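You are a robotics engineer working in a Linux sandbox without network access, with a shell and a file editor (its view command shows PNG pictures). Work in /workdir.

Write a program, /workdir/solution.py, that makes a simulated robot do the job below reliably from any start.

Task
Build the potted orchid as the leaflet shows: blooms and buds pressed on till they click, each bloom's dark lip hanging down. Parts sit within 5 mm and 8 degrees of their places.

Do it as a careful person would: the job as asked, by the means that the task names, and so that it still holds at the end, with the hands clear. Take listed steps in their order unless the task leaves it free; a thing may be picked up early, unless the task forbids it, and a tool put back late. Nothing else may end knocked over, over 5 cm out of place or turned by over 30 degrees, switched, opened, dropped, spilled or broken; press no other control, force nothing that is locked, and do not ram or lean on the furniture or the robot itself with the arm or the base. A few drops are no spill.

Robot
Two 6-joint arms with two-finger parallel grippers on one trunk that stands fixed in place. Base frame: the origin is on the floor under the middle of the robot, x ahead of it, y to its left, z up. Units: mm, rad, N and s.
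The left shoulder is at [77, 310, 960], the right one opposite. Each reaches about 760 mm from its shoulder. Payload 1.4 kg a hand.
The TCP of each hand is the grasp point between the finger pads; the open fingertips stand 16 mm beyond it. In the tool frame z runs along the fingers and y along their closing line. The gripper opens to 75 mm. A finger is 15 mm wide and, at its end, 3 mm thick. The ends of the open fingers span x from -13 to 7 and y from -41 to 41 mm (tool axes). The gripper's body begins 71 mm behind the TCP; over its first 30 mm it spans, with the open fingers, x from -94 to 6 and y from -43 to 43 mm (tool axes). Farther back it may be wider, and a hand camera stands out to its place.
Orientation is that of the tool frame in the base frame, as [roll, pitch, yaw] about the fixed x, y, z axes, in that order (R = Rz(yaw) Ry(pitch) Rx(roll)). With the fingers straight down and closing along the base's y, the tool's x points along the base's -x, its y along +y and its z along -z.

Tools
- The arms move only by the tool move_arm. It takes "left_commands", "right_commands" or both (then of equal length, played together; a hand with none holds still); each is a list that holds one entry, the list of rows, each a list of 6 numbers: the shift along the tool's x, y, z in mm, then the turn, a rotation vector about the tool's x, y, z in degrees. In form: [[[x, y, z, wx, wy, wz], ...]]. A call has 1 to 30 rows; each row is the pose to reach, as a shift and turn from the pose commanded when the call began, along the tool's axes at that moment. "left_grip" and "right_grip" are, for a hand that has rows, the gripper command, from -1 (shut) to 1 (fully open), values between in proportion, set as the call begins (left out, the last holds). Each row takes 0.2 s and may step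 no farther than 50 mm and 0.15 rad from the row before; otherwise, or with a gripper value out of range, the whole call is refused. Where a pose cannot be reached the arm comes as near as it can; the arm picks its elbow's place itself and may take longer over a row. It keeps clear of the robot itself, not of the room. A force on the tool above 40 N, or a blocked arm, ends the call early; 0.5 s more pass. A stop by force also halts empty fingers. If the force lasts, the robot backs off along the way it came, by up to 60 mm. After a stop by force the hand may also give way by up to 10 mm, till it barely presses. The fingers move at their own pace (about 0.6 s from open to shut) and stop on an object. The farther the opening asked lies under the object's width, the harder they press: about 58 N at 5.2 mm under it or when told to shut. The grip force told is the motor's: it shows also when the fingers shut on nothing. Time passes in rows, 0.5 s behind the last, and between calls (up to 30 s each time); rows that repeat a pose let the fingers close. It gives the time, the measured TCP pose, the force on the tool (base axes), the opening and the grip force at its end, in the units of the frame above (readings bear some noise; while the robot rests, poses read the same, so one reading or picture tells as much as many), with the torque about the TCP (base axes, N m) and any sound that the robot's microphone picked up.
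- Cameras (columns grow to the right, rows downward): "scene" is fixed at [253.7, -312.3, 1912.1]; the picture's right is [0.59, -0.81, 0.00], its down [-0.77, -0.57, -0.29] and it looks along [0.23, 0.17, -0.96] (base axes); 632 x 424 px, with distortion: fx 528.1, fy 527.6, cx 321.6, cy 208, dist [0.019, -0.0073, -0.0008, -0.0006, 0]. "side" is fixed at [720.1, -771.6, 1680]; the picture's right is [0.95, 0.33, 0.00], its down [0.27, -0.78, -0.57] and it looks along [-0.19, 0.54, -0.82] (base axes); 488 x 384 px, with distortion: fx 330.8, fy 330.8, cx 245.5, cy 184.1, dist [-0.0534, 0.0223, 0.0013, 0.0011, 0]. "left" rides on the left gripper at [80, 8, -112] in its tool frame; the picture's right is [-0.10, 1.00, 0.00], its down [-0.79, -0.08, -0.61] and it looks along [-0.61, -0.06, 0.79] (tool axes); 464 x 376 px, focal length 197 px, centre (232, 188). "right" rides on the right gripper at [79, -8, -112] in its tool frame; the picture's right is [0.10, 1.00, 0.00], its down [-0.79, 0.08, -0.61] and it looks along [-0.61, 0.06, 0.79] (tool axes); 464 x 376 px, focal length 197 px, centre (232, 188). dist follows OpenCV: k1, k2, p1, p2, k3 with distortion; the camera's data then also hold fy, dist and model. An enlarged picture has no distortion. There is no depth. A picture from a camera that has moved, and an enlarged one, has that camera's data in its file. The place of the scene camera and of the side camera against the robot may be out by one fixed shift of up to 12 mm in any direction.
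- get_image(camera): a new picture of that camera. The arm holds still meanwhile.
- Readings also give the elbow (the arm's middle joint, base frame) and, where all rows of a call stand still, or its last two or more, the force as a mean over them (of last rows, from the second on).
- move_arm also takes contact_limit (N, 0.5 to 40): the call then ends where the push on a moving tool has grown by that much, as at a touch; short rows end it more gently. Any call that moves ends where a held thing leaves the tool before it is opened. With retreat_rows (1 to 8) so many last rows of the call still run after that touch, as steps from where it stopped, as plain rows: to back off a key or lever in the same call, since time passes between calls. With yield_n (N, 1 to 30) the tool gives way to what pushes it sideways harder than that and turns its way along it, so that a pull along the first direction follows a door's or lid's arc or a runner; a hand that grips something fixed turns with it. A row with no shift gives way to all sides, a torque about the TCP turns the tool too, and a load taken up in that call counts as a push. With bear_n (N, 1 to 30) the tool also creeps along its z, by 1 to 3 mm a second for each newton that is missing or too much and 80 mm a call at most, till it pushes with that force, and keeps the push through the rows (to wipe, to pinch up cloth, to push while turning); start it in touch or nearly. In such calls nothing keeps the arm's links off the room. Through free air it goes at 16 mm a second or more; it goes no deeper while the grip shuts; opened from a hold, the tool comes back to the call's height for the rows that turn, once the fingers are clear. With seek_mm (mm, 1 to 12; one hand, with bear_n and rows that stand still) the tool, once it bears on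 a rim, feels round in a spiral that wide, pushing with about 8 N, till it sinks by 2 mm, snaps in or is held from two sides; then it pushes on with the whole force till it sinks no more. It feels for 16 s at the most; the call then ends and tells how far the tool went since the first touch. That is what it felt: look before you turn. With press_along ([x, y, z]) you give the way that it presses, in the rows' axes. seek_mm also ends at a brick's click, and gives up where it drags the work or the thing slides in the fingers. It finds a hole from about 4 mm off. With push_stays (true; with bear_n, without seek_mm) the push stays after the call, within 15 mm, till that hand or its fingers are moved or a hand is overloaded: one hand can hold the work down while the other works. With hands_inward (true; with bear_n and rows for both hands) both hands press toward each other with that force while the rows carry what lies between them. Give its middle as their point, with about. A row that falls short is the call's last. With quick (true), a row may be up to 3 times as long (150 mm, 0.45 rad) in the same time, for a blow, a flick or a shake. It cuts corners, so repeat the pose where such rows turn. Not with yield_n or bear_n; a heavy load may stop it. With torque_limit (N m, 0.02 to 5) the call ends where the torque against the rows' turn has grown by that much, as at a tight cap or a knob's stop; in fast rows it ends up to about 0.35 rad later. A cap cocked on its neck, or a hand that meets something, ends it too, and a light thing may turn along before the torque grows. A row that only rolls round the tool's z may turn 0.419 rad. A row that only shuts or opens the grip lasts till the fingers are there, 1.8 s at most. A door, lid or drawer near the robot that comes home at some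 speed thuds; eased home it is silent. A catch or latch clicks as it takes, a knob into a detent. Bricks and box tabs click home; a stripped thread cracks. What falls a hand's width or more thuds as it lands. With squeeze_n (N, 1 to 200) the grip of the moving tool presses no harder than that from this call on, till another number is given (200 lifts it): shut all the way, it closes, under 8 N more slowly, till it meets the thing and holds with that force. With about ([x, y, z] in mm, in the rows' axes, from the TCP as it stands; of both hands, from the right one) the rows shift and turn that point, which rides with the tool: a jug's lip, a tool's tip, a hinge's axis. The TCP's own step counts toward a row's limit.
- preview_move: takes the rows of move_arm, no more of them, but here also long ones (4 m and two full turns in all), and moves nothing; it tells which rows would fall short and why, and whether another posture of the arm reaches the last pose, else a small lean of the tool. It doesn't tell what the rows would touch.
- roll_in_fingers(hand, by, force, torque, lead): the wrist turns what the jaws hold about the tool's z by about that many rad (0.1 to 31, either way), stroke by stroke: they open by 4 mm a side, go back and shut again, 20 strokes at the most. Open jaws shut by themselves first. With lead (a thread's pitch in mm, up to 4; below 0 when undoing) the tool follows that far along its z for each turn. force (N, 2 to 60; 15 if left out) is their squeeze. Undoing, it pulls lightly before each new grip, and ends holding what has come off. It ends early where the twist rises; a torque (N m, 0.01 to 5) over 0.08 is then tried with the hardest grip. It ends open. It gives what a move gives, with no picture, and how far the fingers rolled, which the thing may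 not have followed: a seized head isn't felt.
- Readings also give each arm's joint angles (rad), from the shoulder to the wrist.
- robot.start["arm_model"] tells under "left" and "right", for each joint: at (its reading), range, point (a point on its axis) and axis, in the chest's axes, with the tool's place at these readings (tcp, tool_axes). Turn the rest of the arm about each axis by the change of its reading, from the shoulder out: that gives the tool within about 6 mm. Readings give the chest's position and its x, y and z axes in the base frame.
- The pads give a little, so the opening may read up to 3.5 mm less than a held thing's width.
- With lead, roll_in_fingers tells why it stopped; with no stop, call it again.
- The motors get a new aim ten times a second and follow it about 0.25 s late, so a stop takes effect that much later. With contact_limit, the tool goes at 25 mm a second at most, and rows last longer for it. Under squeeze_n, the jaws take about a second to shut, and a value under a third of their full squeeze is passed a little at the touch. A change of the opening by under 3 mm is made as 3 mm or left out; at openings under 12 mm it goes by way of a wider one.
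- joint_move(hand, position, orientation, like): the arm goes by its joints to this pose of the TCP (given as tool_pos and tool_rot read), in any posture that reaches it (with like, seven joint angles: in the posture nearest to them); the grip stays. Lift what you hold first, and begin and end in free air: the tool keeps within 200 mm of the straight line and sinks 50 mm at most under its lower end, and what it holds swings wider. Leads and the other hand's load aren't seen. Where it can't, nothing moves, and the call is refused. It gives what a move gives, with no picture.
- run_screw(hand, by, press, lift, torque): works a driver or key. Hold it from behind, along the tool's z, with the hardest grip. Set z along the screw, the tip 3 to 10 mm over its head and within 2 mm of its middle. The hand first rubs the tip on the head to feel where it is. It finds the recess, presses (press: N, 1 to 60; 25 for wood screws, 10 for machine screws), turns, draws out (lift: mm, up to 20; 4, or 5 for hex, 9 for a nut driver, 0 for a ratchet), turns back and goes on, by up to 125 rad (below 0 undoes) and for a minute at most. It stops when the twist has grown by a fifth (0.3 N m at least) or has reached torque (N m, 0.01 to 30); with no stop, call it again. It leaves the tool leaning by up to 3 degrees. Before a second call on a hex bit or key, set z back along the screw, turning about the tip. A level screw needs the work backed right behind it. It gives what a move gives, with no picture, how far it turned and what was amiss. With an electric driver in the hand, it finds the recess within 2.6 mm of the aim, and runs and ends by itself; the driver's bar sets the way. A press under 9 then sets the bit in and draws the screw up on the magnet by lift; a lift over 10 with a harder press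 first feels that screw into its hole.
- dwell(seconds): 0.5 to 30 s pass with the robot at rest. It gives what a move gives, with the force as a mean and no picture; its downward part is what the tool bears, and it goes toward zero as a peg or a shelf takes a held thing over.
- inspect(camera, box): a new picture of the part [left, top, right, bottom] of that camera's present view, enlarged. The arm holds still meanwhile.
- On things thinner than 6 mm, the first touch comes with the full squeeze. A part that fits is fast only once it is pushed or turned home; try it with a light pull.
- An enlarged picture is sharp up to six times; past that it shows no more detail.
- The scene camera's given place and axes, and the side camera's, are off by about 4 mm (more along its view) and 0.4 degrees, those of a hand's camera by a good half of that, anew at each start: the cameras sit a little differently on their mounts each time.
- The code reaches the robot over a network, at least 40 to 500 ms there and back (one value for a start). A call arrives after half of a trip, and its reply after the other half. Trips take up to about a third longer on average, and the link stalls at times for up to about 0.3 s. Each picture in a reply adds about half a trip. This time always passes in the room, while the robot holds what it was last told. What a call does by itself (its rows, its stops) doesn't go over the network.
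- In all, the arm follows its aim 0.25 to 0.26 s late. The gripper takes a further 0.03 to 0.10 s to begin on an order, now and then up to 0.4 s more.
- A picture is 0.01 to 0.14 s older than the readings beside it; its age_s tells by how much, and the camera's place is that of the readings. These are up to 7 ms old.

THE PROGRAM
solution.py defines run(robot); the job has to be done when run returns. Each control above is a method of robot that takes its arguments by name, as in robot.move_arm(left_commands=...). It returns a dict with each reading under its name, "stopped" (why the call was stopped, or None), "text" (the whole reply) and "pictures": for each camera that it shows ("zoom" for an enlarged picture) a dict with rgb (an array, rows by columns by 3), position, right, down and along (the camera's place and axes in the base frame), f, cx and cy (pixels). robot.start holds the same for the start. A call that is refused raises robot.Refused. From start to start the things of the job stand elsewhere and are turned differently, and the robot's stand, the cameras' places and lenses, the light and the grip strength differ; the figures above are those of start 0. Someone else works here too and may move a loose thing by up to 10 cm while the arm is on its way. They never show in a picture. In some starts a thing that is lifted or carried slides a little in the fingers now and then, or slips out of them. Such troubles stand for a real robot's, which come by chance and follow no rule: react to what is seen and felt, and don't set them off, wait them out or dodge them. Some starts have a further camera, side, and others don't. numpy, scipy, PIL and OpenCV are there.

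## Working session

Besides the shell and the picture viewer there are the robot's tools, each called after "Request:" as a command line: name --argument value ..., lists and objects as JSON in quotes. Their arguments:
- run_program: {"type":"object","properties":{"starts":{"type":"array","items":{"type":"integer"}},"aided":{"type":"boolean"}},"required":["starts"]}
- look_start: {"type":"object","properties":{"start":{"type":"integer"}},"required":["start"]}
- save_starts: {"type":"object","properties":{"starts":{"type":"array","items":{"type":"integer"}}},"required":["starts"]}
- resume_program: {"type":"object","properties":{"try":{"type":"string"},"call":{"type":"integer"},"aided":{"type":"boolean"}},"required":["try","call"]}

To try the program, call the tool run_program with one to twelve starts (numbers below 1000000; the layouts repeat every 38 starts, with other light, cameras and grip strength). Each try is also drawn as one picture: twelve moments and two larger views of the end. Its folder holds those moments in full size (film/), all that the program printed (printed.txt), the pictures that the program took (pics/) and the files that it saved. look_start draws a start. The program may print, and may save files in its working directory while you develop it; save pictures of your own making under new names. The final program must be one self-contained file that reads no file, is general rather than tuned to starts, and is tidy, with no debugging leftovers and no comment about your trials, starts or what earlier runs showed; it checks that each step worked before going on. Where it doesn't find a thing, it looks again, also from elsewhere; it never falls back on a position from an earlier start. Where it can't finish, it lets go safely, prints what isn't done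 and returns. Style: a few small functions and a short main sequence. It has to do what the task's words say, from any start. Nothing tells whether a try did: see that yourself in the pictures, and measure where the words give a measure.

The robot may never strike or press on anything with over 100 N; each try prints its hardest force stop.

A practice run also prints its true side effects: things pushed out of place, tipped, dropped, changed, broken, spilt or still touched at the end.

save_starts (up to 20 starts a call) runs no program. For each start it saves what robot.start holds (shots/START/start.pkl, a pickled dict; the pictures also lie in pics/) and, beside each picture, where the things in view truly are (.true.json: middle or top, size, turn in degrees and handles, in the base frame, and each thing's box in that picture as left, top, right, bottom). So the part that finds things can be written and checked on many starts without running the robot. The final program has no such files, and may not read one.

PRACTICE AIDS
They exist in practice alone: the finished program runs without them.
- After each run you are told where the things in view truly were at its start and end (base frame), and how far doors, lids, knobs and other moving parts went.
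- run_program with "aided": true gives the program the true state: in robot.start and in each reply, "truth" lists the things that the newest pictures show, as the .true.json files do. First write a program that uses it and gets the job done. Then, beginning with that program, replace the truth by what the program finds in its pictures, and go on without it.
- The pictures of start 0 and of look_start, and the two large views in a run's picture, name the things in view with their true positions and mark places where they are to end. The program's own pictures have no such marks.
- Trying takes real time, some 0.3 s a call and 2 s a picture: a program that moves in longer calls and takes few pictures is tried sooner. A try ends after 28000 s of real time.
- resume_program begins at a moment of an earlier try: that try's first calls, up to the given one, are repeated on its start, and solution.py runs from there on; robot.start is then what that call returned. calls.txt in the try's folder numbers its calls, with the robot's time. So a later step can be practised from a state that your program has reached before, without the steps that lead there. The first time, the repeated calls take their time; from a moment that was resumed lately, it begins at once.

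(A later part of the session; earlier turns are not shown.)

```bash
cd /workdir; cat dev/src/i_look.py dev/src/k_main.py dev/src/e_arm.py
```

```text
# ---------------------------------------------------------------- looking closely

SURE, SEEN, GLIMPSED = 0.7, 0.42, 0.34  # shares of a thing's outline that a picture has to bear out; least before the dark soil
STAND_OFF = 70.0
PIVOTS = (Y, -15), (Y, 15), (Y, -32), (Y, 32), (X, -20), (X, 20)  # ways in which a thing may have turned between the pads


def coarse(view, factor):
    small = copy.copy(view)
    size = (view.shape[1] // factor, view.shape[0] // factor)
    whole = np.s_[:size[1] * factor, :size[0] * factor]
    small.rgb = cv2.resize(view.rgb[whole], size, interpolation=cv2.INTER_AREA)
    small.depth = cv2.resize(view.depth[whole], size, interpolation=cv2.INTER_NEAREST)
    small.f, small.centre, small.shape = view.f / factor, (view.centre + 0.5) / factor - 0.5, size[::-1]
    small.maps, small.blur = {}, 0.5
    return small


def refine(estimates):
    """Fit from coarse to fine."""
    sharp = [e.views for e in estimates]
    for e in estimates:
        e.views = [coarse(view, int(np.clip(round(view.scale(apply(e.T, e.model.middle)) / 1.6), 1, 6))) for view in e.views]
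    fit(estimates, (10, 7, 4))
    moved = [view.camera for view in estimates[0].views]
    for e, views in zip(estimates, sharp):
        e.views = views
    return fit(estimates, (8, 5, 4, 3), moved)


def sighted_pose(cell, views, thing):
    """A thing's pose shifted to where some views show it together with all that sits on it."""
    axes = np.concatenate([view.camera[:3, :2].T for view in views])
    shifts = np.concatenate([sighted_shift(view, cell.shapes(thing)) for view in views])
    return shift(*np.linalg.solve(axes.T @ axes + 0.05 * np.eye(3), axes.T @ shifts)) @ thing.T


def other_guesses(cell, views, thing):
    """Poses worth trying for a thing that isn't quite where it was expected."""
    view = cell.masked(views[0], thing)
    T = slide(view, thing.model, thing.T, 25)
    rolled = [T @ turn(Z, roll) for roll in range(30, 360, 30) if thing.kind == "bloom"]
    if isinstance(thing.parent, Arm):
        return [T] + rolled + [slide(view, thing.model, thing.parent.T @ pivoted(*pivot) @ thing.local, 18) for pivot in PIVOTS]
    if thing.kind in STEMS and thing.parent:
        outward = np.sign(STEMS[thing.kind][-1, 0])
        swung = [thing.T @ turn(Y, outward * yaw) @ turn(X, -tilt) for yaw, tilt in ((3.5, 0), (-3.5, 0), (1, 2), (-1, -2), (4, 3))]
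        return [T, sighted_pose(cell, views, thing)] + swung
    if not thing.loose:
        return [T, sighted_pose(cell, views, thing)] + rolled
    slid = apply(T, thing.model.middle)
    resting = guesses(view, [thing.kind], thing.middle, 30)[:4] if thing.kind not in STEMS else []
    return ([shift(*view.at_height(view.project(slid), thing.middle[2]) - slid) @ T]
            + [along_sight(view, kind, U, cell.things) for _, kind, U in resting])


def locate(cell, things, views):
    """Set the poses of things, bases first, from some views; tell whether they show them. The pot may be hidden by what sits in it."""
    found = refine(cell.estimates(things, views))
    if min(e.share for e in found) < SURE:
        starts = []
        for thing, first in zip(things, found):
            poses = other_guesses(cell, views, thing) if first.share < SURE else []
            others = [refine(cell.estimates([thing], views, [T]))[0] for T in poses]
            starts.append(max([first] + others, key=lambda e: e.share + 0.08 * (e is first)))
        if starts != found:
            found = refine(cell.estimates(things, views, [e.T for e in starts]))
    seen = [e for thing, e in zip(things, found) if e.share > (GLIMPSED if things[0].kind == "pot" and isinstance(thing.parent, Arm) else SEEN)]
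    for thing, e in zip(things, found):
        if any(e in (part, part.base) for part in seen):
            thing.T = e.T
    return all(e in seen or thing.kind == "pot" and len(things) > 1 for thing, e in zip(things, found))


def close_views(cell, arms, thing, point, radius):
    """Views that show things as the first arm has to reach them. A second camera tells how they lie to each other.

    As the arms don't quite agree, it takes its bearings from the first hand if that holds something, else from a thing.
    """
    first = arms[0]
    marks = [(gripper_model(first.width), first.T), *cell.shapes(first.held)] if first.held else cell.shapes(thing)
    views = [cell.photo(arm, point, radius, () if arm is first else marks) for arm in arms]
    for view, doubt in zip(views, (0.2, 2)):
        view.doubt = view.doubt * doubt
    return views


def look(cell, arms, things, point, radius):
    return locate(cell, things, close_views(cell, arms, things[0], point, radius))


def patches(cell, view, kind):
    """A view without the known things that look like a kind, and points on the lines of sight to what is left of its colour."""
    view, colour = view.copy(), MODELS[kind].colours[0]
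    for thing in cell.things:
        if thing.kind in ("bloom", "leaflet") or thing.kind in RESTS and kind != "bloom":
            view.hide(thing.model, thing.T, 4 * view.scale(thing.middle))
    return view, [point for area, point, _ in blobs(view, colour, cell.table)[:4] if area > SEARCH[colour][0] / 2]


def find_stray(cell, kind, views):
    """Add a thing that two views show where none is known, however it lies. Return it, if there is one."""
    (first, ones), (second, others) = (patches(cell, view, kind) for view in views)
    eyes, radius = [view.camera[:3, 3] for view in views], MODELS[kind].radius
    for one, other in itertools.product(ones, others):
        rays = unit([one - eyes[0], eyes[1] - other])
        lengths, miss = np.linalg.lstsq(rays.T, eyes[1] - eyes[0], rcond=None)[:2]
        thing = Thing(kind, shift(*eyes[0] + lengths[0] * rays[0] - MODELS[kind].middle))
        if miss.sum() < (radius / 2 + 3) ** 2 and -radius / 2 < thing.middle[2] - TABLE < 250:
            poses = [T for view in (first, second) for _, _, T in guesses(view, [kind], thing.middle, radius / 2 + 5, ANY_WAY)[:6]]
            found = max((refine(cell.estimates([thing], views, [T]))[0] for T in poses), key=lambda e: e.share)
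            thing.T, alike = found.T, [t for t in cell.things if t.model.colours == thing.model.colours]
            if found.share > 0.48 and all(np.linalg.norm(t.middle - thing.middle) > radius / 2 for t in alike):
                cell.things.append(thing)
                return thing
    return None


def examine(cell, arm, thing, P=None):
    """Locate a loose thing from aside and then from short of the tool pose P, or from above. Return it as it is found, if it is there."""
    space, focus = cell.space(), apply(P, 9 * Z) if thing.kind in STEMS and P is not None else thing.middle
    for ahead in 110, 180, 260:
        qs, sights = cell.viewpoints(arm, focus, (15, 0, ahead), space)
        if len(qs) > 3:
            break
    if not len(qs):
        raise Trouble(f"the {arm.side} camera can't get near a {thing.kind}")
    k = (sights[:, 2] if P is None else travel(qs, arm.joints(P)) + 1000 * (sights[:, 2] > -0.6)).argmin()
    end, sight = qs[k], sights[k]
    for last in () if P is None else [P @ shift(-8, 0, -STAND_OFF)]:
        if space.room(arm, last[None], arm.width)[0] > 10 and past_robot((last @ arm.mount)[:3, 3], focus):
            end, sight = arm.joints(last), unit(focus - (last @ arm.mount)[:3, 3])
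    cost = 0.3 * travel(qs, arm.q) + travel(qs, end) + 3000 * np.maximum(sights @ sight - 0.83, 0) + 2000 * np.maximum(sights[:, 2] + 0.6, 0)
    views = []
    for q in qs[cost.argmin()], end:
        cell.go(arm, q)
        views.insert(0, cell.photo(arm, focus, min(thing.model.radius + 18, 85)))
    if not locate(cell, [thing], views):
        cell.forget(thing)
        cell.missed.append(thing)
        thing = find_stray(cell, thing.kind, views)
    return thing


def visible(eyes, points, balls):
    """The share of the points that each eye sees past the balls."""
    rays = eyes[:, None] - points
    offsets = balls[:, :3] - points[:, None]
    along = np.einsum("epk,pbk->epb", unit(rays), offsets)
    blocked = (along > 6) & (along < np.linalg.norm(rays, axis=2)[..., None]) & (np.sum(offsets ** 2, 2) - along ** 2 < (balls[:, 3] + 1) ** 2)
    return 1 - blocked.any(2).mean(1)


def watch(cell, arm, points, axis, slant, elsewhere=False):
    """Bring a camera to where it sees some points past the other hand, at about that cosine to an axis. Tell if it got there."""
    worker, focus = cell.other(arm), points.mean(0)
    near = [t for t in cell.plant if np.linalg.norm(t.middle - focus) < t.model.radius + 80]
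    balls = np.concatenate([worker.balls(worker.q)[0]] + [thing_balls(t.model, t.T, 2.5) for t in near])
    greens = np.concatenate([thing_balls(t.model, t.T, 3) for t in cell.plant if t.kind != "bloom"])
    moves = [0 * Z, -35 * axis, -30 * axis - BACK_OFF * worker.T[:3, 2]] if worker.held else [0 * Z]
    space, options = cell.space(balls=np.concatenate([worker.balls(worker.q, load=worker.load)[0] + [*move, 0] for move in moves]), berth=18), []
    for ahead in (90, 170, 280):
        qs, sights = cell.viewpoints(arm, focus, (15, 0, ahead), space, 20)
        steep, alike, same = (np.abs(sights @ unit(v)) for v in (axis, focus - worker.eye[:3, 3], focus - arm.eye[:3, 3]))
        askew = 1 - (unit(sights - np.outer(sights @ axis, axis)) @ worker.T[:3, 1]) ** 2
        moved = 2 * same ** 8 if elsewhere else travel(qs, arm.q) / 1500
        options += zip(ahead / 250 + 3 * (steep - slant) ** 2 + alike ** 4 + askew ** 2 * bool(worker.held) + moved, qs)
    options = sorted(options, key=lambda option: option[0])[:240]
    if not options:
        return False
    cost, qs = (np.array(v) for v in zip(*options))
    eyes = (arm.kin.chain(qs)[0] @ arm.mount)[:, :3, 3]
    for weight, places, obstacles in (4, eyes, balls), (1.5, 3 * focus - 2 * eyes, greens):
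        cost -= weight * np.concatenate([visible(part, points, obstacles) for part in np.array_split(places, len(eyes) // 20 + 1)])
    for q in qs[np.argsort(cost)[:12:5]]:
        with contextlib.suppress(Trouble):
            cell.go(arm, q, yields=False)
            return True
    return False


def search(cell):
    """Fold the arms back and find anew what lies on the table. What isn't seen is taken to lie where it was."""
    unseen = None
    for which in range(len(PARKS)):
        for arm in cell.arms:
            cell.park(arm, which)
        if unseen is None:
            unseen = [t for t in cell.things if t.loose or t.kind == "pot" and not cell.seated]
            cell.things = [t for t in cell.things if t not in unseen]
        cell.survey()
        if all(len(cell.all(kind)) == n for kind, n in COUNTS.items() if not unseen or kind not in FIXTURES):
            break
    for thing in unseen:
        alike = cell.all(thing.kind)
        if len(alike) < COUNTS[thing.kind] and all(np.linalg.norm(t.middle - thing.middle) > 30 for t in alike):
            cell.things.append(thing)


def look_down(cell, spot, shunned=Z):
    """A wide view of a spot on the table, from above but not along a shunned line of sight; None if no camera gets there."""
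    arm = cell.nearer(spot)
    qs, sights = cell.viewpoints(arm, spot, (70, 0, 230), cell.space(), 30)
    if not len(qs):
        return None
    cost = sights[:, 2] + 5 * np.maximum(sights @ shunned - 0.87, 0) + travel(qs, arm.q) / 5000 + cell.rng.random(len(qs)) / 5
    cell.go(arm, qs[cost.argmin()])
    return cell.photo(arm, spot, 130)


def sweep(cell, kind):
    """Look over the table with the hands' cameras, from the pot outward, until loose things of a kind turn up."""
    if cell.fruitless.count(kind) > 2:
        raise Trouble(f"no {kind} has turned up")
    spots = box(cell.table[0, 0] + np.array([80, 250, 420]), np.linspace(cell.table[0, 1] + 90, cell.table[1, 1] - 90, 7), [TABLE])
    for view in filter(None, (look_down(cell, spot) for spot in spots[np.argsort(np.linalg.norm(spots - cell.pot.middle, axis=1))])):
        find_things(view.copy(), cell.things, cell.table)
        for point in patches(cell, view, kind)[1][:2]:
            if not cell.loose(kind) and (second := look_down(cell, point, unit(point - view.camera[:3, 3]))):
                find_stray(cell, kind, [second, view])
        if cell.loose(kind):
            return cell.loose(kind)
    cell.fruitless.append(kind)
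    raise Trouble(f"no {kind} is left on the table")


# ---------------------------------------------------------------- the job

def prepare(cell):
    for arm in cell.arms:
        arm.follow(paced([arm.q, PARKS[0]]))
    search(cell)


def make_room(cell):
    clear_away(cell, cell.pot.T, np.zeros((0, 3)))


def askew(seat, along, degrees):
    return degrees > 7.5 or along > 3.5 and seat.base == "pot"


def build_step(cell, seat):
    """Put a part into its seat, and see to it till it is home and straight."""
    arms = [] if seat in cell.seated else put_in(cell, bring(cell, seat), seat)
    for effort in range(5):
        thing, offset = cell.seated[seat], check_seat(cell, arms, seat)
        if offset is None and not thing.clicked:
            cell.forget(thing)
            raise Trouble(f"the {seat.kind} isn't in its seat")
        if offset and askew(seat, *offset):
            arms = regrip(cell, seat)
        elif seat.base != "pot" and not thing.clicked and (effort < 2 or offset[0] > 1.2):
            arms = pinch(cell, seat, thing, effort)
        else:
            cell.done.add(seat)
            return
    raise Trouble(f"the {seat.kind} doesn't sit right")


def build(cell):
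    """Do the steps that are still open, in the leaflet's order. Of the long leaves, the one toward the table's middle comes first."""
    for seat in (SEATS[1::-1] if cell.pot.T[1, 3] > 0 else SEATS[:2]) + SEATS[2:]:
        if seat not in cell.done and any(part.kind == seat.base for part in cell.plant):
            attempt(cell, build_step, seat)


def review(cell):
    """Look at every part once more; one that has shifted since it was put in counts as not done."""
    for seat in [seat for seat in SEATS if seat in cell.done]:
        offset = check_seat(cell, [], seat)
        if offset and askew(seat, *offset):
            cell.done.remove(seat)


def free_hands(cell):
    """Fold back the empty arms, and lay down what the others hold."""
    for arm in sorted(cell.arms, key=lambda arm: arm.held is not None):
        with contextlib.suppress(Trouble):
            if arm.held:
                check_hold(cell, arm)
                lay_down(cell, arm, find_spare_place(cell, arm))
            cell.park(arm)
    if any(arm.held for arm in cell.arms):
        raise Trouble("a hand finds no way to lay down what it holds")


def withdraw(cell):
    free_hands(cell)
    for arm in cell.arms:
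        cell.park(arm)


def attempt(cell, step, *details, tries=8):
    """Do a step; if it goes wrong, see where things are now and start it afresh, another way. Tell whether it was done."""
    for arm in cell.arms:
        arm.setbacks, arm.tried = [], []
    for i in range(tries):
        try:
            if i or any(arm.held for arm in cell.arms):
                free_hands(cell)
                search(cell)
            step(cell, *details)
            return True
        except (Trouble, ValueError, cell.robot.Refused) as trouble:
            print(f"{step.__name__}: {trouble}")
            for arm in cell.arms:
                arm.setbacks.append(arm.q)
    return False


def run(robot):
    cell = Cell(robot)
    if attempt(cell, prepare) and attempt(cell, calibrate):
        attempt(cell, place_pot)
        attempt(cell, make_room, tries=3)
        build(cell)
        attempt(cell, review, tries=2)
        build(cell)
    attempt(cell, withdraw)
    undone = [f"{seat.kind} on the {seat.base}" for seat in SEATS if seat not in cell.done]
    print("Not done: " + ", ".join(undone) if undone else "The orchid is built.")


# ---------------------------------------------------------------- the arms

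PLAY = np.array([[6.2, 5, 5, 9, 14, 11], [0, 2.1, 2.3, 8.5, 0, 0]]) / 1000  # how far friction leaves each joint behind, and more for each N m
SAG = np.array([[0, 2, 0, 0, 0, 0], [0, -0.6, -0.7, 0, 0, 0]]) / 1000  # how far each joint has to be aimed off, and more for each N m
LEVER = np.array([500, 500, 400, 250, 200, 100])  # mm of travel for each radian of a joint
STIFFNESS = np.array([80, 80, 80, 10, 10, 10]) * 1000.0  # N mm for each radian that a joint is held off its aim
FULL_WIDTH, LINK = 75.0, 44.0  # the fingers' widest opening, and the radius of the links


def finger_balls():
    """Balls (x, y, z, radius) that hold the finger whose inner face is at y = 0."""
    balls = []
    for z, r in (13.5, 2), (10, 2.2), (6, 2.5), (2, 2.8), (-3, 3), (-9, 3.4), (-16, 4.5), (-25, 6.5), (-36, 9), (-50, 12), (-62, 14):
        low, high, inner = (np.interp(-z, -FINGER[:, 0], FINGER[:, i]) for i in (1, 2, 3))
        n = int((high - low - 2 * r) / (1.7 * r)) + 2
        balls += [(x, inner + r - 0.3, z, r + max(-z - 12, 0) / 15) for x in np.linspace(low + r, high - r, n)]
    return np.array(balls)


FINGER_BALLS = finger_balls()
BODY_BALLS = np.array([(x, y, -80, 11) for x in np.linspace(-85, -3, 7) for y in np.linspace(-35, 35, 6)]
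                      + [(x, y, -96, 18) for x in np.linspace(-78, -10, 4) for y in (-30, 0, 30)]
                      + [(-44, 0, z, 38) for z in (-125, -150, -180)] + [(88, y, -122, 17) for y in (-8, 8)]
                      + [(x, 0, -126, 16) for x in (5, 32, 59)])


def hand_balls(widths):
    """For each opening, balls that hold the hand."""
    finger = FINGER_BALLS + np.multiply.outer(np.atleast_1d(widths), [[0, 0.5, 0, 0]])
    return np.concatenate([finger, finger * [1, -1, 1, 1], np.broadcast_to(BODY_BALLS, (len(finger), *BODY_BALLS.shape))], 1)


def carry(T, balls):
    """Balls moved by poses (n, 4, 4)."""
    points = apply(T, balls[..., :3])
    return np.concatenate([points, np.broadcast_to(balls[..., 3:], (*points.shape[:2], 1))], -1)


def between(A, B, share):
    """The pose that part of the way from A to B, on a straight line."""
    return A @ untwist(twist(inv(A) @ B) * share)


def pivoted(axis, degrees):
    """A turn about the middle of the pads, in the tool frame."""
    return shift(z=9) @ turn(axis, degrees) @ shift(z=-9)


def thing_balls(model, T, radius=2.0):
    points = apply(T, model.skin(5))
    return np.c_[points, np.full(len(points), radius)]


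class Trouble(Exception):
    """A step that didn't go as planned."""


class Arm:
    """One arm with its camera. Its poses and joint angles are the true ones, as far as they are calibrated."""

    def __init__(self, robot, side):
        self.robot, self.side = robot, side
        self.kin, self.nominal = Kinematics(robot.start, side), Kinematics(robot.start, side)
        self.offsets, self.backlash = np.zeros(6), 0.0
        self.trim, self.way = np.zeros(6), np.zeros(6)
        self.held, self.heard, self.adrift, self.setbacks, self.tried = None, "", False, [], []
        self.update(robot.start)
        self.goal, self.command = self.read, self.nominal.forward(self.read)
        self.mount = self.given_mount = inv(self.command) @ camera_of(robot.start["pictures"][side])

    def update(self, reply):
        self.angles = list(reply[self.side + "_joint angles"])
        T = self.nominal.forward(np.array(self.angles)[Kinematics.JOINTS])
        self.read = self.nominal.inverse(pose(T[:3, :3], reply[self.side + "_tool_pos"]))[0][0]
        self.width = reply[self.side + "_width"]
        self.heard += "".join(line for line in reply["text"].splitlines() if "heard" in line)

    @property
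    def q(self):
        return self.read + self.offsets + self.backlash * self.way * np.eye(6)[0]

    @property
    def T(self):
        return self.kin.forward(self.q)

    @property
    def aim(self):
        return self.kin.forward(self.goal + self.offsets)

    @property
    def eye(self):
        return self.T @ self.mount

    @property
    def load(self):
        return self.held and thing_balls(self.held.model, self.held.local)

    def joints(self, T):
        qs, margin = self.kin.inverse(T)
        if margin.min() < 0.005:
            raise Trouble(f"a place is beyond the {self.side} arm's reach")
        return qs if T.ndim == 3 else qs[0]

    def balls(self, qs, width=None, load=None):
        """Balls (n, k, 4) that hold the hand, the links and a load (balls in the tool frame)."""
        T, p, axes = self.kin.chain(qs)
        elbow = 0.82 * p[:, 2] + 0.18 * p[:, 3] + 0.2 * np.cross(p[:, 3] - p[:, 2], axes[:, 2])
        spans = ((p[:, 1], p[:, 2], (0.6, 0.8, 1)), (elbow, elbow + 28 * axes[:, 2], (-1, 1)), (elbow, p[:, 3], (0.2, 0.4, 0.6, 0.8, 1)),
                 (p[:, 3], p[:, 4], (0.5, 1)), (p[:, 4], p[:, 4] + 18 * axes[:, 4], (1,)))
        links = np.stack([np.c_[a + (b - a) * share, np.full(len(T), LINK)] for a, b, shares in spans for share in shares], 1)
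        hand = carry(T, hand_balls(self.width if width is None else width))
        return np.concatenate([hand, links] + ([] if load is None else [carry(T, load)]), 1)

    def send(self, poses, **options):
        """Command poses, in as many rows and calls as that takes."""
        rows = []
        for T in poses:
            last = rows[-1] if rows else self.command
            n = int(max(np.array(gap(last, T)) / (46, 8))) + 1
            rows += [between(last, T, (i + 1) / n) for i in range(n)]
        for chunk in np.array_split(np.array(rows), -(-len(rows) // 30)):
            steps = [(twist(inv(self.command) @ T) * np.repeat([1, 180 / np.pi], 3)).tolist() for T in chunk]
            reply = self.robot.move_arm(**{self.side + "_commands": [steps]}, **options)
            self.update(reply)
            self.command = chunk[-1]
            if reply["stopped"] or "out of reach" in reply["text"]:
                self.reset()
                raise Trouble(f"the {self.side} arm fell short: {reply['stopped'] or 'out of reach'}")

    def reset(self):
        """After a move that fell short, make the measured pose the commanded one."""
        self.goal, self.command, self.way, self.adrift = self.read, self.nominal.forward(self.read), np.zeros(6), True
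        position, orientation = self.command[:3, 3].tolist(), Rotation.from_matrix(self.command[:3, :3]).as_euler("xyz").tolist()
        with contextlib.suppress(self.robot.Refused):
            self.update(self.robot.joint_move(hand=self.side, position=position, orientation=orientation, like=self.angles))
            self.adrift = False

    def bearing(self, qs):
        """The torques (N m) that the arm's own weight puts on its joints."""
        T, p, axes = self.kin.chain(qs)
        masses = (1.2, (p[:, 1] + p[:, 2]) / 2, 1), (1.0, (p[:, 2] + p[:, 3]) / 2, 2), (0.6, p[:, 4], 3), (0.8, T[:, :3, 3] - 130 * T[:, :3, 2], 5)
        return sum(0.0098 * kg * np.sum(np.cross(at[:, None] - p, -Z) * axes, 2) * (np.arange(6) <= last) for kg, at, last in masses)

    def follow(self, path, learn=0.0, ahead=0.0):
        """Drive through joint angles, aiming past each by what friction holds back and by ahead; learn from where the arm ends."""
        if self.adrift:
            self.reset()
        aims, torques = [], self.bearing(path)
        plays, sags = PLAY[0] + PLAY[1] * np.abs(torques), SAG[0] + SAG[1] * torques + self.trim
        for q, play, sag, more in zip(path - self.offsets, plays, sags, np.broadcast_to(ahead, path.shape)):
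            way = np.where(np.abs(q - self.goal) > 2e-4, np.sign(q - self.goal), self.way)
            if not aims and (way != self.way).any():
                aims.append(self.goal + sag + play * way)
            self.way, self.goal = way, q
            aims.append(q + more + sag + play * way - self.backlash * way * np.eye(6)[0])
        self.send(self.nominal.chain(aims + aims[-1:])[0])
        self.trim = np.clip(self.trim + learn * (path[-1] - self.q), -0.015, 0.015)

    def line(self, A, B, step):
        """Joint angles that lead straight from one pose to another."""
        n = int(max(np.array(gap(A, B)) / (step, step / 2))) + 1
        return self.joints(np.array([between(A, B, (i + 1) / n) for i in range(n)]))

    def straight(self, T, step=4.0):
        self.follow(self.line(self.aim, T, step))

    def enter(self, T, way):
        """Go straight to a pose, and press on if the tool falls short along the way there."""
        self.straight(T, 3.5)
        for _ in range(2):
            short = (T[:3, 3] - self.T[:3, 3]) @ way
            if short > 1.3:
                self.straight(shift(*way * min(short, 4)) @ self.aim)

    def back_off(self, mm):
        self.straight(self.aim @ shift(z=-mm), 7.0)

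    def approach(self, T, back, tolerance, point, tries=4):
        """Come to a pose from a short way back, again and again until a point of the tool is that near across the way. Return the miss."""
        start, way = shift(*back) @ T, unit(back)
        path = self.line(start, T, 3.0)
        short = path[-1] - self.joints(start)
        path = path - np.outer(np.linspace(1, 0, len(path)), np.sign(short) * np.maximum(0.012 - np.abs(short), 0))
        for attempt in range(tries):
            self.follow(np.r_[self.line(self.aim, self.kin.forward(path[0]), 8.0), path], 0.7 if attempt < 2 else 0.4)
            miss = apply(self.T, point) - apply(T, point)
            miss = np.linalg.norm(miss - way * (miss @ way) * 0.7)
            if miss < tolerance:
                break
        return miss

    def relax(self):
        """Stop pressing, and stay where the tool is."""
        self.goal, self.way = self.read, np.zeros(6)
        self.follow(self.q[None])

    def wiggle(self, T, way, radius, force=0.0):
        """Go to a pose while the wrist circles, which frees a held part that catches on the edge of its hole.

        A force is built up meanwhile, with which the part's origin presses on along that way; the circles grow with it.
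        """
        i, (_, points, axes) = np.arange(1, 19), self.kin.chain(self.q)
        slopes = np.cross(axes[0], self.held.T[:3, 3] - points[0])
        levers = np.maximum(np.linalg.norm(np.cross(slopes[3:5], way), axis=1), 110)
        pushed = force * np.minimum(i / 8, 1)
        circle = (radius + 0.6 * pushed) * np.minimum(np.minimum(i, i[-1] - i) / 2.5, 1) * np.exp(2j * np.pi * i / 9)
        path = np.linspace(self.goal + self.offsets, self.joints(T), len(i) + 1)[1:]
        path[:, 3:5] += np.c_[circle.real, circle.imag] / levers
        self.follow(path, ahead=np.outer(pushed, slopes @ way / STIFFNESS))
        if force:
            self.relax()

    def grip(self, width, force=200):
        """Open or shut the fingers, pressing no harder than that."""
        options = {self.side + "_grip": float(np.clip(2 * width / FULL_WIDTH - 1, -1, 1)), "squeeze_n": force}
        self.send([self.command], **options)
        for _ in range(6):
            before = self.width
            if width and abs(before - width) < 1.5:
                return
            self.send([self.command])
            if abs(self.width - before) < 0.3:
                return

    def slacken(self):
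        """Keep hold, but as lightly as the fingers can."""
        for force in 4, 1:
            self.send([self.command] * 3, **{self.side + "_grip": -1, "squeeze_n": force})

    def take(self, thing):
        self.held = thing
        thing.attach(self)

    def let_go(self, opening, parent=None):
        self.held.attach(parent)
        self.held = None
        self.grip(opening)
```

```bash
cd /workdir; cat dev/src/f_space.py dev/src/g_cell.py
```

```text
# ---------------------------------------------------------------- keeping clear

ROBOT_BOXES = [((-300, -450, 0), (180, 450, 874)), ((-90, -50, 0), (20, 50, 1800)), ((-300, 500, 0), (215, 1000, 920)),
               ((0, 240, 0), (125, 360, 1010)), ((0, -360, 0), (125, -240, 1010))]
ROOM = 14.0  # mm kept free around an arm that travels
LINK_ROOM = 17.0  # mm more kept between a link and the things or the other arm
BALL_SIZES = np.array([3.5, 8, 12, 18, 38, LINK])


def box_distance(points, low, high):
    out = np.maximum(np.asarray(low) - points, points - np.asarray(high))
    return np.linalg.norm(np.maximum(out, 0), axis=-1) + np.minimum(out.max(-1), 0)


def past_robot(eyes, point):
    """Whether the lines of sight from some places to a point miss the robot's stand."""
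    rays = point + np.multiply.outer(np.linspace(0.1, 1, 12), eyes - point)
    return np.all([box_distance(rays, *corners).min(0) > 0 for corners in ROBOT_BOXES], 0)


def gap_to(tree, balls, enough):
    """The gap between each ball and some points, counted up to a limit."""
    gaps = np.full(balls.shape[:-1], float(enough))
    for group in balls[..., 3] < 10, balls[..., 3] >= 10:
        part = balls[group]
        gaps[group] = tree.query(part[:, :3], distance_upper_bound=part[:, 3].max(initial=0) + enough)[0] - part[:, 3]
    return np.minimum(gaps, enough)


class Space:
    """The table, the robot's stand, some things and perhaps the balls of another arm, none smaller than berth, as obstacles."""

    def __init__(self, table, things, balls=None, margin=0.0, berth=12.0):
        self.table, self.margin = table, margin
        self.stand, self.flat = [(np.eye(4), *corners) for corners in ROBOT_BOXES], [(np.eye(4), (*table[0], 0), (*table[1], TABLE))]
        self.flat += [(inv(t.T), t.model.vertices.min(0), t.model.vertices.max(0)) for t in things if t.kind in FIXTURES]
        self.trees = [(cKDTree(np.concatenate([np.zeros((1, 3))] + [t.skin for t in things if t.kind not in FIXTURES + ("leaflet",)])), 0)]
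        self.trees += [(cKDTree(t.skin), 15) for t in things if t.kind == "leaflet"]
        if balls is not None:
            sizes = np.maximum(BALL_SIZES[np.searchsorted(BALL_SIZES, balls[:, 3])], berth)
            self.trees += [(cKDTree(balls[sizes == size, :3]), size) for size in set(sizes)]

    def clearance(self, balls, enough=25.0, furniture=True):
        """For sets of balls (n, k, 4), the least gap of each to the obstacles, counted up to a limit."""
        links, balls = balls[..., 3:] == LINK, balls + [0, 0, 0, self.margin]
        wide = balls + [0, 0, 0, LINK_ROOM]
        guarded = np.where(links, wide, balls)
        gaps = np.min([gap_to(tree, wide if thick == LINK else guarded, enough + thick) - thick for tree, thick in self.trees], 0)
        low, back = balls[..., 2] - balls[..., 3] < TABLE + 30 + enough, balls[..., 0] - balls[..., 3] < 215 + enough
        for boxes, near, spare in ((self.flat, low, 0), (self.stand, back, self.margin + 8)) if furniture else ():
            for T, *corners in boxes:
                gaps[near] = np.minimum(gaps[near], box_distance(apply(T, balls[near, :3]), *corners) - balls[near, 3] + spare)
        return gaps.min(1)

    def room(self, arm, poses, width, load=None, enough=ROOM):
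        """For tool poses: the clearance of the arm, or a number far below zero where it can't reach."""
        qs, margin = arm.kin.inverse(poses)
        gaps = np.full(len(qs), -99.0)
        reached = np.flatnonzero(margin > 0.045)
        for part in np.array_split(reached, len(reached) // 400 + 1) if len(reached) else ():
            gaps[part] = self.clearance(arm.balls(qs[part], np.broadcast_to(width, len(qs))[part], load), enough)
        return gaps


def travel(a, b):
    return np.linalg.norm((a - b) * LEVER, axis=-1)


def waypoints(arm, ends, n=500):
    """Joint angles to try on the way: behind and above its ends at first, then farther and farther afield."""
    rng = np.random.default_rng(0)
    near = [shift(z=up) @ T @ shift(z=-back) for up, back in ((0, 50), (50, 0), (70, 70), (0, 120), (150, 0)) for T in arm.kin.chain(ends)[0]]
    qs, margin = arm.kin.inverse(np.array(near))
    mixed = ends[0] + rng.uniform(-0.3, 1.3, (n, 6)).clip(0, 1) * (ends[1] - ends[0])
    spread = np.linspace(0.2, 0.7, n)[:, None]
    far = (mixed + spread * (rng.normal(size=(n, 6)) - np.eye(6)[1])).clip(*(arm.kin.range + [0.08, -0.08]).T)
    return np.r_[qs[margin > 0.06], far]


def way_out(arm, space, q):
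    """Joint angles that lead in a straight line from q to where the arm has room, without coming nearer to anything."""
    T, options = arm.kin.forward(q), []
    for i, way in enumerate(unit([-T[:3, 2], Z, Z - T[:3, 2], *(side * T[:3, a] for a in (0, 1) for side in (1, -1))])):
        poses = np.array([shift(*way * mm) @ T for mm in range(0, 100, 6)])
        room = space.room(arm, poses, arm.width, arm.load)
        room[np.maximum.accumulate(np.maximum.accumulate(room) - room) > 1.5] = -FAR
        options.append((room.max() - room.argmax() / 8 - i / 3, poses[:room.argmax() + 1]))
        if room.max() >= ROOM and not i:
            break
    return arm.kin.inverse(max(options, key=lambda option: option[0])[1])[0]


def find_route(arm, space, start, goal, overhang):
    """Joint angles between which the arm can travel in straight joint moves, or None. A tree of ways grows from either end.

    What the hand carries keeps over the table, but for that overhang.
    """
    ends, load = np.array([start, goal]), arm.load
    at_ends = space.clearance(arm.balls(ends, load=load))

    def inland(qs):
        return inside(space.table, arm.kin.chain(qs)[0][:, :3, 3]) if arm.held else np.zeros(len(qs))

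    shore = min(*inland(ends), 80) - overhang

    def advance(a, b):
        """b if the way there is free, else a place short of the obstacle."""
        qs = np.linspace(a, b, int(travel(a, b) / np.clip(at_ends.min() + space.margin, 5, 12)) + 2)
        need = np.minimum(ROOM, (at_ends - 1.5 + 0.15 * travel(qs[:, None], ends)).min(1))
        for i in range(0, len(qs), 16):
            part = np.s_[i:i + 16]
            blocked = (space.clearance(arm.balls(qs[part], load=load), ROOM) < need[part]) | (inland(qs[part]) < shore)
            if blocked.any():
                return qs[max(i + blocked.argmax() - 4, 0)]
        return b

    def extend(tree, target):
        way = min(tree, key=lambda way: travel(way[-1], target))
        tree.append(way + [advance(way[-1], target)])
        return tree[-1]

    def shorten(route):
        k = next(k for k in range(len(route) - 1, 0, -1) if k == 1 or advance(route[0], route[k]) is route[k])
        return [route[0]] + (shorten(route[k:]) if k < len(route) - 1 else [route[k]])

    if advance(start, goal) is goal:
        return ends
    trees = [[start]], [[goal]]
    for i, target in enumerate(waypoints(arm, ends) if at_ends.min() + space.margin > -8 else ()):
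        one = extend(trees[i % 2], target)
        two = extend(trees[1 - i % 2], one[-1])
        if two[-1] is one[-1]:
            route = (one + two[-2::-1])[::1 - 2 * (i % 2)]
            for _ in range(2):
                route = shorten([q for a, b in zip(route, route[1:]) for q in np.linspace(a, b, 3, endpoint=False)] + route[-1:])[::-1]
            return np.array(route)
    return None


def paced(route, step=42.0):
    """Joint angles along a route that start and end gently and slow down at its corners."""
    rows = []
    for a, b in zip(route, route[1:]):
        t = np.linspace(0, 1, int(travel(a, b) / step) + 3)[1:]
        rows.append(a + np.outer(0.3 * t + 0.7 * t * t * (3 - 2 * t), b - a))
    return np.concatenate(rows)


# ---------------------------------------------------------------- the robot among the things

PARKS = np.array([(-0.6, -0.9, 2.3, 1.1, 1.57, 0), (0.25, -0.9, 2.3, 1.1, 1.57, 0)])
DOWNWARD = np.array([turn(Z, yaw) @ turn(Y, -tilt) @ turn(Y, 180) @ turn(Z, roll)
                     for yaw in range(-120, 121, 15) for tilt in range(4, 110, 12) for roll in range(-90, 91, 30)])


class Cell:
    """Both arms, the cameras and what is known about the things."""

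    def __init__(self, robot):
        self.robot, self.arms = robot, [Arm(robot, side) for side in SIDES]
        self.lenses = {name: robot.start["pictures"][name] for name in ("scene", *SIDES)}
        self.whites = {name: grey_of(picture["rgb"]) for name, picture in self.lenses.items()}
        self.scene, self.table, self.things, self.missed = camera_of(self.lenses["scene"]), None, [], []
        self.seated, self.done, self.fruitless, self.rng = {}, set(), [], np.random.default_rng(0)

    def all(self, kind):
        return [thing for thing in self.things if thing.kind == kind]

    def loose(self, kind):
        return [thing for thing in self.all(kind) if thing.loose]

    def one(self, kind):
        if not self.all(kind):
            raise Trouble(f"the {kind} isn't in sight")
        return self.all(kind)[0]

    @property
    def pot(self):
        return self.one("pot")

    @property
    def plant(self):
        return [self.pot, *self.seated.values()]

    def forget(self, thing):
        """Give up a thing that isn't where it was, with all that sits on it."""
        for part in [t for t in self.things if t.parent is thing]:
            self.forget(part)
        self.things.remove(thing)
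        self.seated = {seat: part for seat, part in self.seated.items() if part is not thing}
        self.done &= set(self.seated)

    def other(self, arm):
        return self.arms[arm is self.arms[0]]

    def nearer(self, point):
        return self.arms[int(point[1] < 0)]

    def space(self, without=(), more=(), **options):
        """The obstacles that no hand holds."""
        left_out = [arm.held for arm in self.arms] + list(without)
        return Space(self.table, [t for t in self.things if t not in left_out] + list(more), **options)

    def around(self, arm, margin=0.0):
        """The obstacles for an arm, among them the other arm."""
        other = self.other(arm)
        return self.space(balls=other.balls(other.q, load=other.load)[0], margin=margin)

    def go(self, arm, q, margin=0.0, yields=True):
        """Travel to joint angles, around whatever is in the way; the other arm makes room if it may."""
        other = self.other(arm)
        yields = yields and not other.held
        if yields and Space(self.table, [], other.balls(other.q)[0]).clearance(arm.balls(q, load=arm.load), 60, False)[0] < 60:
            self.park(other)
        for overhang in 15, 300:
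            space = self.around(arm, margin)
            out, back = way_out(arm, space, arm.q), way_out(arm, space, q)[::-1]
            route = find_route(arm, space, out[-1], back[0], overhang)
            if route is not None:
                arm.trim = np.zeros(6)
                return arm.follow(np.r_[out[1:], paced(route), back[1:]])
            if yields:
                self.park(other)
        raise Trouble(f"the {arm.side} arm has no free way")

    def park(self, arm, which=0):
        if travel(arm.q, PARKS[which]) > 80:
            self.go(arm, PARKS[which], yields=False)

    def photo(self, arm, point, radius, marks=()):
        """An enlarged view of a point's surroundings from an arm's camera, whose place is set right by marks: (model, pose) pairs."""
        lens, c = self.lenses[arm.side], apply(inv(arm.eye), point)
        size = np.array(lens["rgb"].shape[1::-1])
        half = size / 2 * np.clip(2 * radius * lens["f"] / max(c[2], 1) / size[1], 1 / 6, 1)
        centre = np.clip(c[:2] / max(c[2], 1) * lens["f"] + [lens["cx"], lens["cy"]], half, size - half)
        picture = self.robot.inspect(camera=arm.side, box=np.round(np.r_[centre - half, centre + half]).astype(int).tolist())["pictures"]["zoom"]
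        arm.read = arm.nominal.inverse(camera_of(picture) @ inv(arm.given_mount))[0][0]
        view, other = View(picture, self.whites[arm.side], arm.eye), self.other(arm)
        view.focus = point
        view.cover_balls(arm.balls(arm.q)[0] + [0, 0, 0, 0.7])
        view.hide(PALM, arm.T)
        if marks:
            view.camera = view.camera @ shift(*-sighted_shift(view, marks, 15))
        view.cover_balls(other.balls(other.q)[0] + [0, 0, 0, 1 if marks else 3])
        return view

    def shapes(self, thing):
        """The models and poses of a thing and of all that sits on it."""
        return [(thing.model, thing.T)] + [shape for part in self.things if part.parent is thing for shape in self.shapes(part)]

    def masked(self, view, thing):
        """A view with what other things hide of a thing left out."""
        view = view.copy()
        if thing.kind == "pot":
            walls = apply(thing.T, MODELS["walls"].skin(2))
            view.cover(walls[(walls - thing.middle)[:, :2] @ unit((view.camera[:3, 3] - thing.middle)[:2]) > 25], 2)
        for other in self.things:
            near = np.linalg.norm(np.cross(other.middle - thing.middle, unit(thing.middle - view.camera[:3, 3])))
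            if other is not thing and other.kind not in ("leaflet", "pad", "board") and near < thing.model.radius + other.model.radius + 10:
                view.cover(other.skin, other.model.spacing)
        return view

    def estimates(self, things, views, poses=None):
        """First guesses of the poses of things; how far off each may be depends on what holds it."""
        found = []
        for thing, T in zip(things, poses or [thing.T for thing in things]):
            base, middle = found[0] if found and thing.parent is things[0] else None, thing.model.middle
            if base:
                prior = leeway(thing.local, (0.8, 0.8, 3), (3, 3, 6))
            elif thing.kind == "pot":
                T = upright(T, 7)
                prior = leeway(T, (3, 3, 2), (0.1, 0.1, 2), SOIL * Z)
            elif isinstance(thing.parent, Arm):
                prior = leeway(thing.local, (3, 2, 3), (3, 6, 3), apply(inv(thing.local), 9 * Z))
            elif thing.kind in STEMS and thing.parent:
                prior = leeway(T, 2.5, (1, 1, 4), STEMS[thing.kind][0])
            else:
                prior = leeway(T, 6, 7, middle)
            found.append(Estimate(thing.model, T, prior, [self.masked(view, thing) for view in views], base))
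        return found

    def survey(self):
        """Look over the table with the scene camera, and add what isn't known yet, but not where close looks have twice found nothing."""
        height, width = self.lenses["scene"]["rgb"].shape[:2]
        boxes = [[round(k) for k in (i * width / 3, j * height / 3, (i + 1) * width / 3, (j + 1) * height / 3)] for j in range(3) for i in range(3)]
        view = View(mosaic([self.robot.inspect(camera="scene", box=b)["pictures"]["zoom"] for b in boxes]), self.whites["scene"], self.scene)
        for arm in self.arms:
            view.cover_balls(arm.balls(arm.q)[0] + [0, 0, 0, 8])
        if self.table is None:
            self.table, self.things = find_table(view), [find_leaflet(view)]
        for one, other in itertools.combinations(self.missed, 2):
            if np.linalg.norm(one.middle - other.middle) < 15:
                view.hide(one.model, one.T, 3 * view.scale(one.middle))
        find_things(view, self.things, self.table)
        for pot in self.all("pot"):
            if pot.T[0, 0] < 0:
                pot.T = pot.T @ turn(Z, 180)

    def viewpoints(self, arm, point, ahead, space, room=ROOM):
        """Joint angles from which an arm has a point at that place in its tool frame, and the lines of sight."""
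        poses = shift(*point) @ DOWNWARD @ shift(*-np.asarray(ahead, float))
        qs, margin = arm.kin.inverse(poses)
        poses, qs = poses[margin > 0.1], qs[margin > 0.1]
        eyes = (poses @ arm.mount)[:, :3, 3]
        free = (space.room(arm, poses, arm.width, arm.load, room) >= room) & past_robot(eyes, point)
        return qs[free], unit(point - eyes[free])


def solve_calibration(cell, sightings, fingers, seen):
    """The arms' errors and the pot's pose that best explain the pictures of the pot and of the fingers."""
    own_spread = np.r_[np.full(6, 0.04), 0.002, np.full(3, 1.6), np.full(3, 0.005), np.full(3, 12.0), np.full(3, 0.02)]
    spread = np.r_[own_spread, own_spread, 10, 10, 4, 0.003, 0.003, 0.01, 1, 1, 0.3, 0.001, 0.001, 0.005]

    def adopt(p):
        for arm, own in zip(cell.arms, p[:38].reshape(2, 19)):
            arm.offsets, arm.backlash, arm.mount = own[:6], own[6], arm.given_mount @ untwist(own[7:13])
            arm.kin.range = arm.nominal.range + np.c_[own[:6].clip(0, None), own[:6].clip(None, 0)]
            foot = arm.kin.points[0]
            arm.kin.base = untwist(p[38:44]) @ shift(*foot) @ untwist(own[13:]) @ shift(*-foot)
        cell.pot.T = seen @ untwist(p[44:])

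    def misses(p):
        adopt(p * spread)
        terms = [p]
        for arm in cell.arms:
            qs = [read + arm.offsets + arm.backlash * way * np.eye(6)[0] for read, way, _, _ in sightings[arm.side]]
            for T, (_, _, M, root) in zip(arm.kin.chain(qs)[0] if qs else (), sightings[arm.side]):
                terms.append(root @ twist(inv(T @ arm.mount @ M) @ cell.pot.T))
            terms += [root @ twist(inv(arm.mount @ M)) for M, root in fingers[arm.side]]
        return np.concatenate(terms)

    adopt(least_squares(misses, np.zeros(len(spread)), loss="soft_l1", f_scale=3, max_nfev=20).x * spread)


def in_camera(estimate):
    """An estimate's pose in its one camera's frame, and the root of its information matrix."""
    return inv(estimate.views[0].camera) @ estimate.T, np.linalg.cholesky(inv(estimate.covariance)).T


def sight_pot(cell, arm, doubt):
    view, pot = cell.photo(arm, apply(cell.pot.T, SOIL * Z), 65 + doubt), cell.pot
    view.doubt = np.array([0.5, 0.5, 0.5, 0.0015, 0.0015, 0.0015])
    view = cell.masked(view, pot)
    T = slide(view, pot.model, pot.T, doubt, np.arange(-3, 4) * doubt / 30)
    found, = fit([Estimate(pot.model, T, leeway(T, 25, 6, SOIL * Z), [view])], (20, 14, 10, 6, 4, 3, 3))
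    return [(arm.read, arm.way, *in_camera(found))] if found.share > 0.6 else []


def sight_fingers(cell, arm):
    """Pictures of an arm's own fingertips against a bare part of the table."""
    spots = box(cell.table[0, 0] + np.arange(100, 500, 40), np.linspace(cell.table[0, 1] + 70, cell.table[1, 1] - 70, 26), [TABLE])
    taken = cKDTree(np.concatenate([t.model.skin(12) @ t.T[:3, :3].T + t.T[:3, 3] for t in cell.things])[:, :2]).query(spots[:, :2])[0]
    for spot in spots[np.argsort(0.1 * np.linalg.norm(spots - arm.kin.points[0], axis=1) - np.minimum(taken, 120))]:
        qs, _ = cell.viewpoints(arm, spot, -arm.mount[:3, 3] * 1.2, cell.around(arm), 40)
        if len(qs):
            cell.go(arm, qs[travel(qs, arm.q).argmin()])
            break
    found = []
    for width in (60, 25):
        arm.grip(width)
        view = cell.photo(arm, apply(arm.T, -5 * Z), 0.45 * width + 15)
        view.rgb, view.doubt = view.rgb / np.percentile(view.rgb, 90, axis=(0, 1)).astype(np.float32), view.doubt / 4
        view.depth[:] = FAR
        estimate, = fit([Estimate(gripper_model(arm.width), arm.T, leeway(arm.T, 4, 1), [view])], (24, 16, 10, 6, 4, 3))
        found += [in_camera(estimate)] if estimate.share > 0.6 else []
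    return found


def calibrate(cell):
    """Find how far the arms and cameras are off their readings, by looking at the pot from many postures."""
    sightings, fingers, seen = {side: [] for side in SIDES}, {side: [] for side in SIDES}, cell.pot.T
    for arm in cell.arms:
        visited = [PARKS[0]]
        for i in range(14):
            known = len(sightings[arm.side])
            margin, ahead = (45, 240) if known < 3 else (15, (110, 200)[i % 2])
            qs, sights = cell.viewpoints(arm, apply(cell.pot.T, SOIL * Z), (15, 0, ahead), cell.around(arm, margin))
            qs = qs[sights[:, 2] < -0.55]
            if known < 8 and len(qs):
                novelty = np.linalg.norm((qs[:, None] - visited) * [3, 1.5, 1.5, 1.5, 1.5, 0.7], axis=2).min(1)
                visited.append(qs[novelty.argmax() if known else np.abs(qs[:, 3:] - [0, 1.57, 0]).sum(1).argmin()])
                with contextlib.suppress(Trouble):
                    cell.go(arm, visited[-1], margin)
                    sightings[arm.side] += sight_pot(cell, arm, 70 if known < 2 else 40 if known < 4 else 12)
                    solve_calibration(cell, sightings, fingers, seen)
        if len(sightings[arm.side]) < 6:
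            raise Trouble(f"the {arm.side} camera doesn't find the pot")
        fingers[arm.side] = sight_fingers(cell, arm)
        solve_calibration(cell, sightings, fingers, seen)
        cell.park(arm)
    error = (cell.pot.T - seen)[:2, 3]
    cell.scene, cell.table = shift(*error) @ cell.scene, cell.table + error
    for thing in cell.things:
        if thing is not cell.pot:
            thing.T = shift(*error) @ thing.T
```

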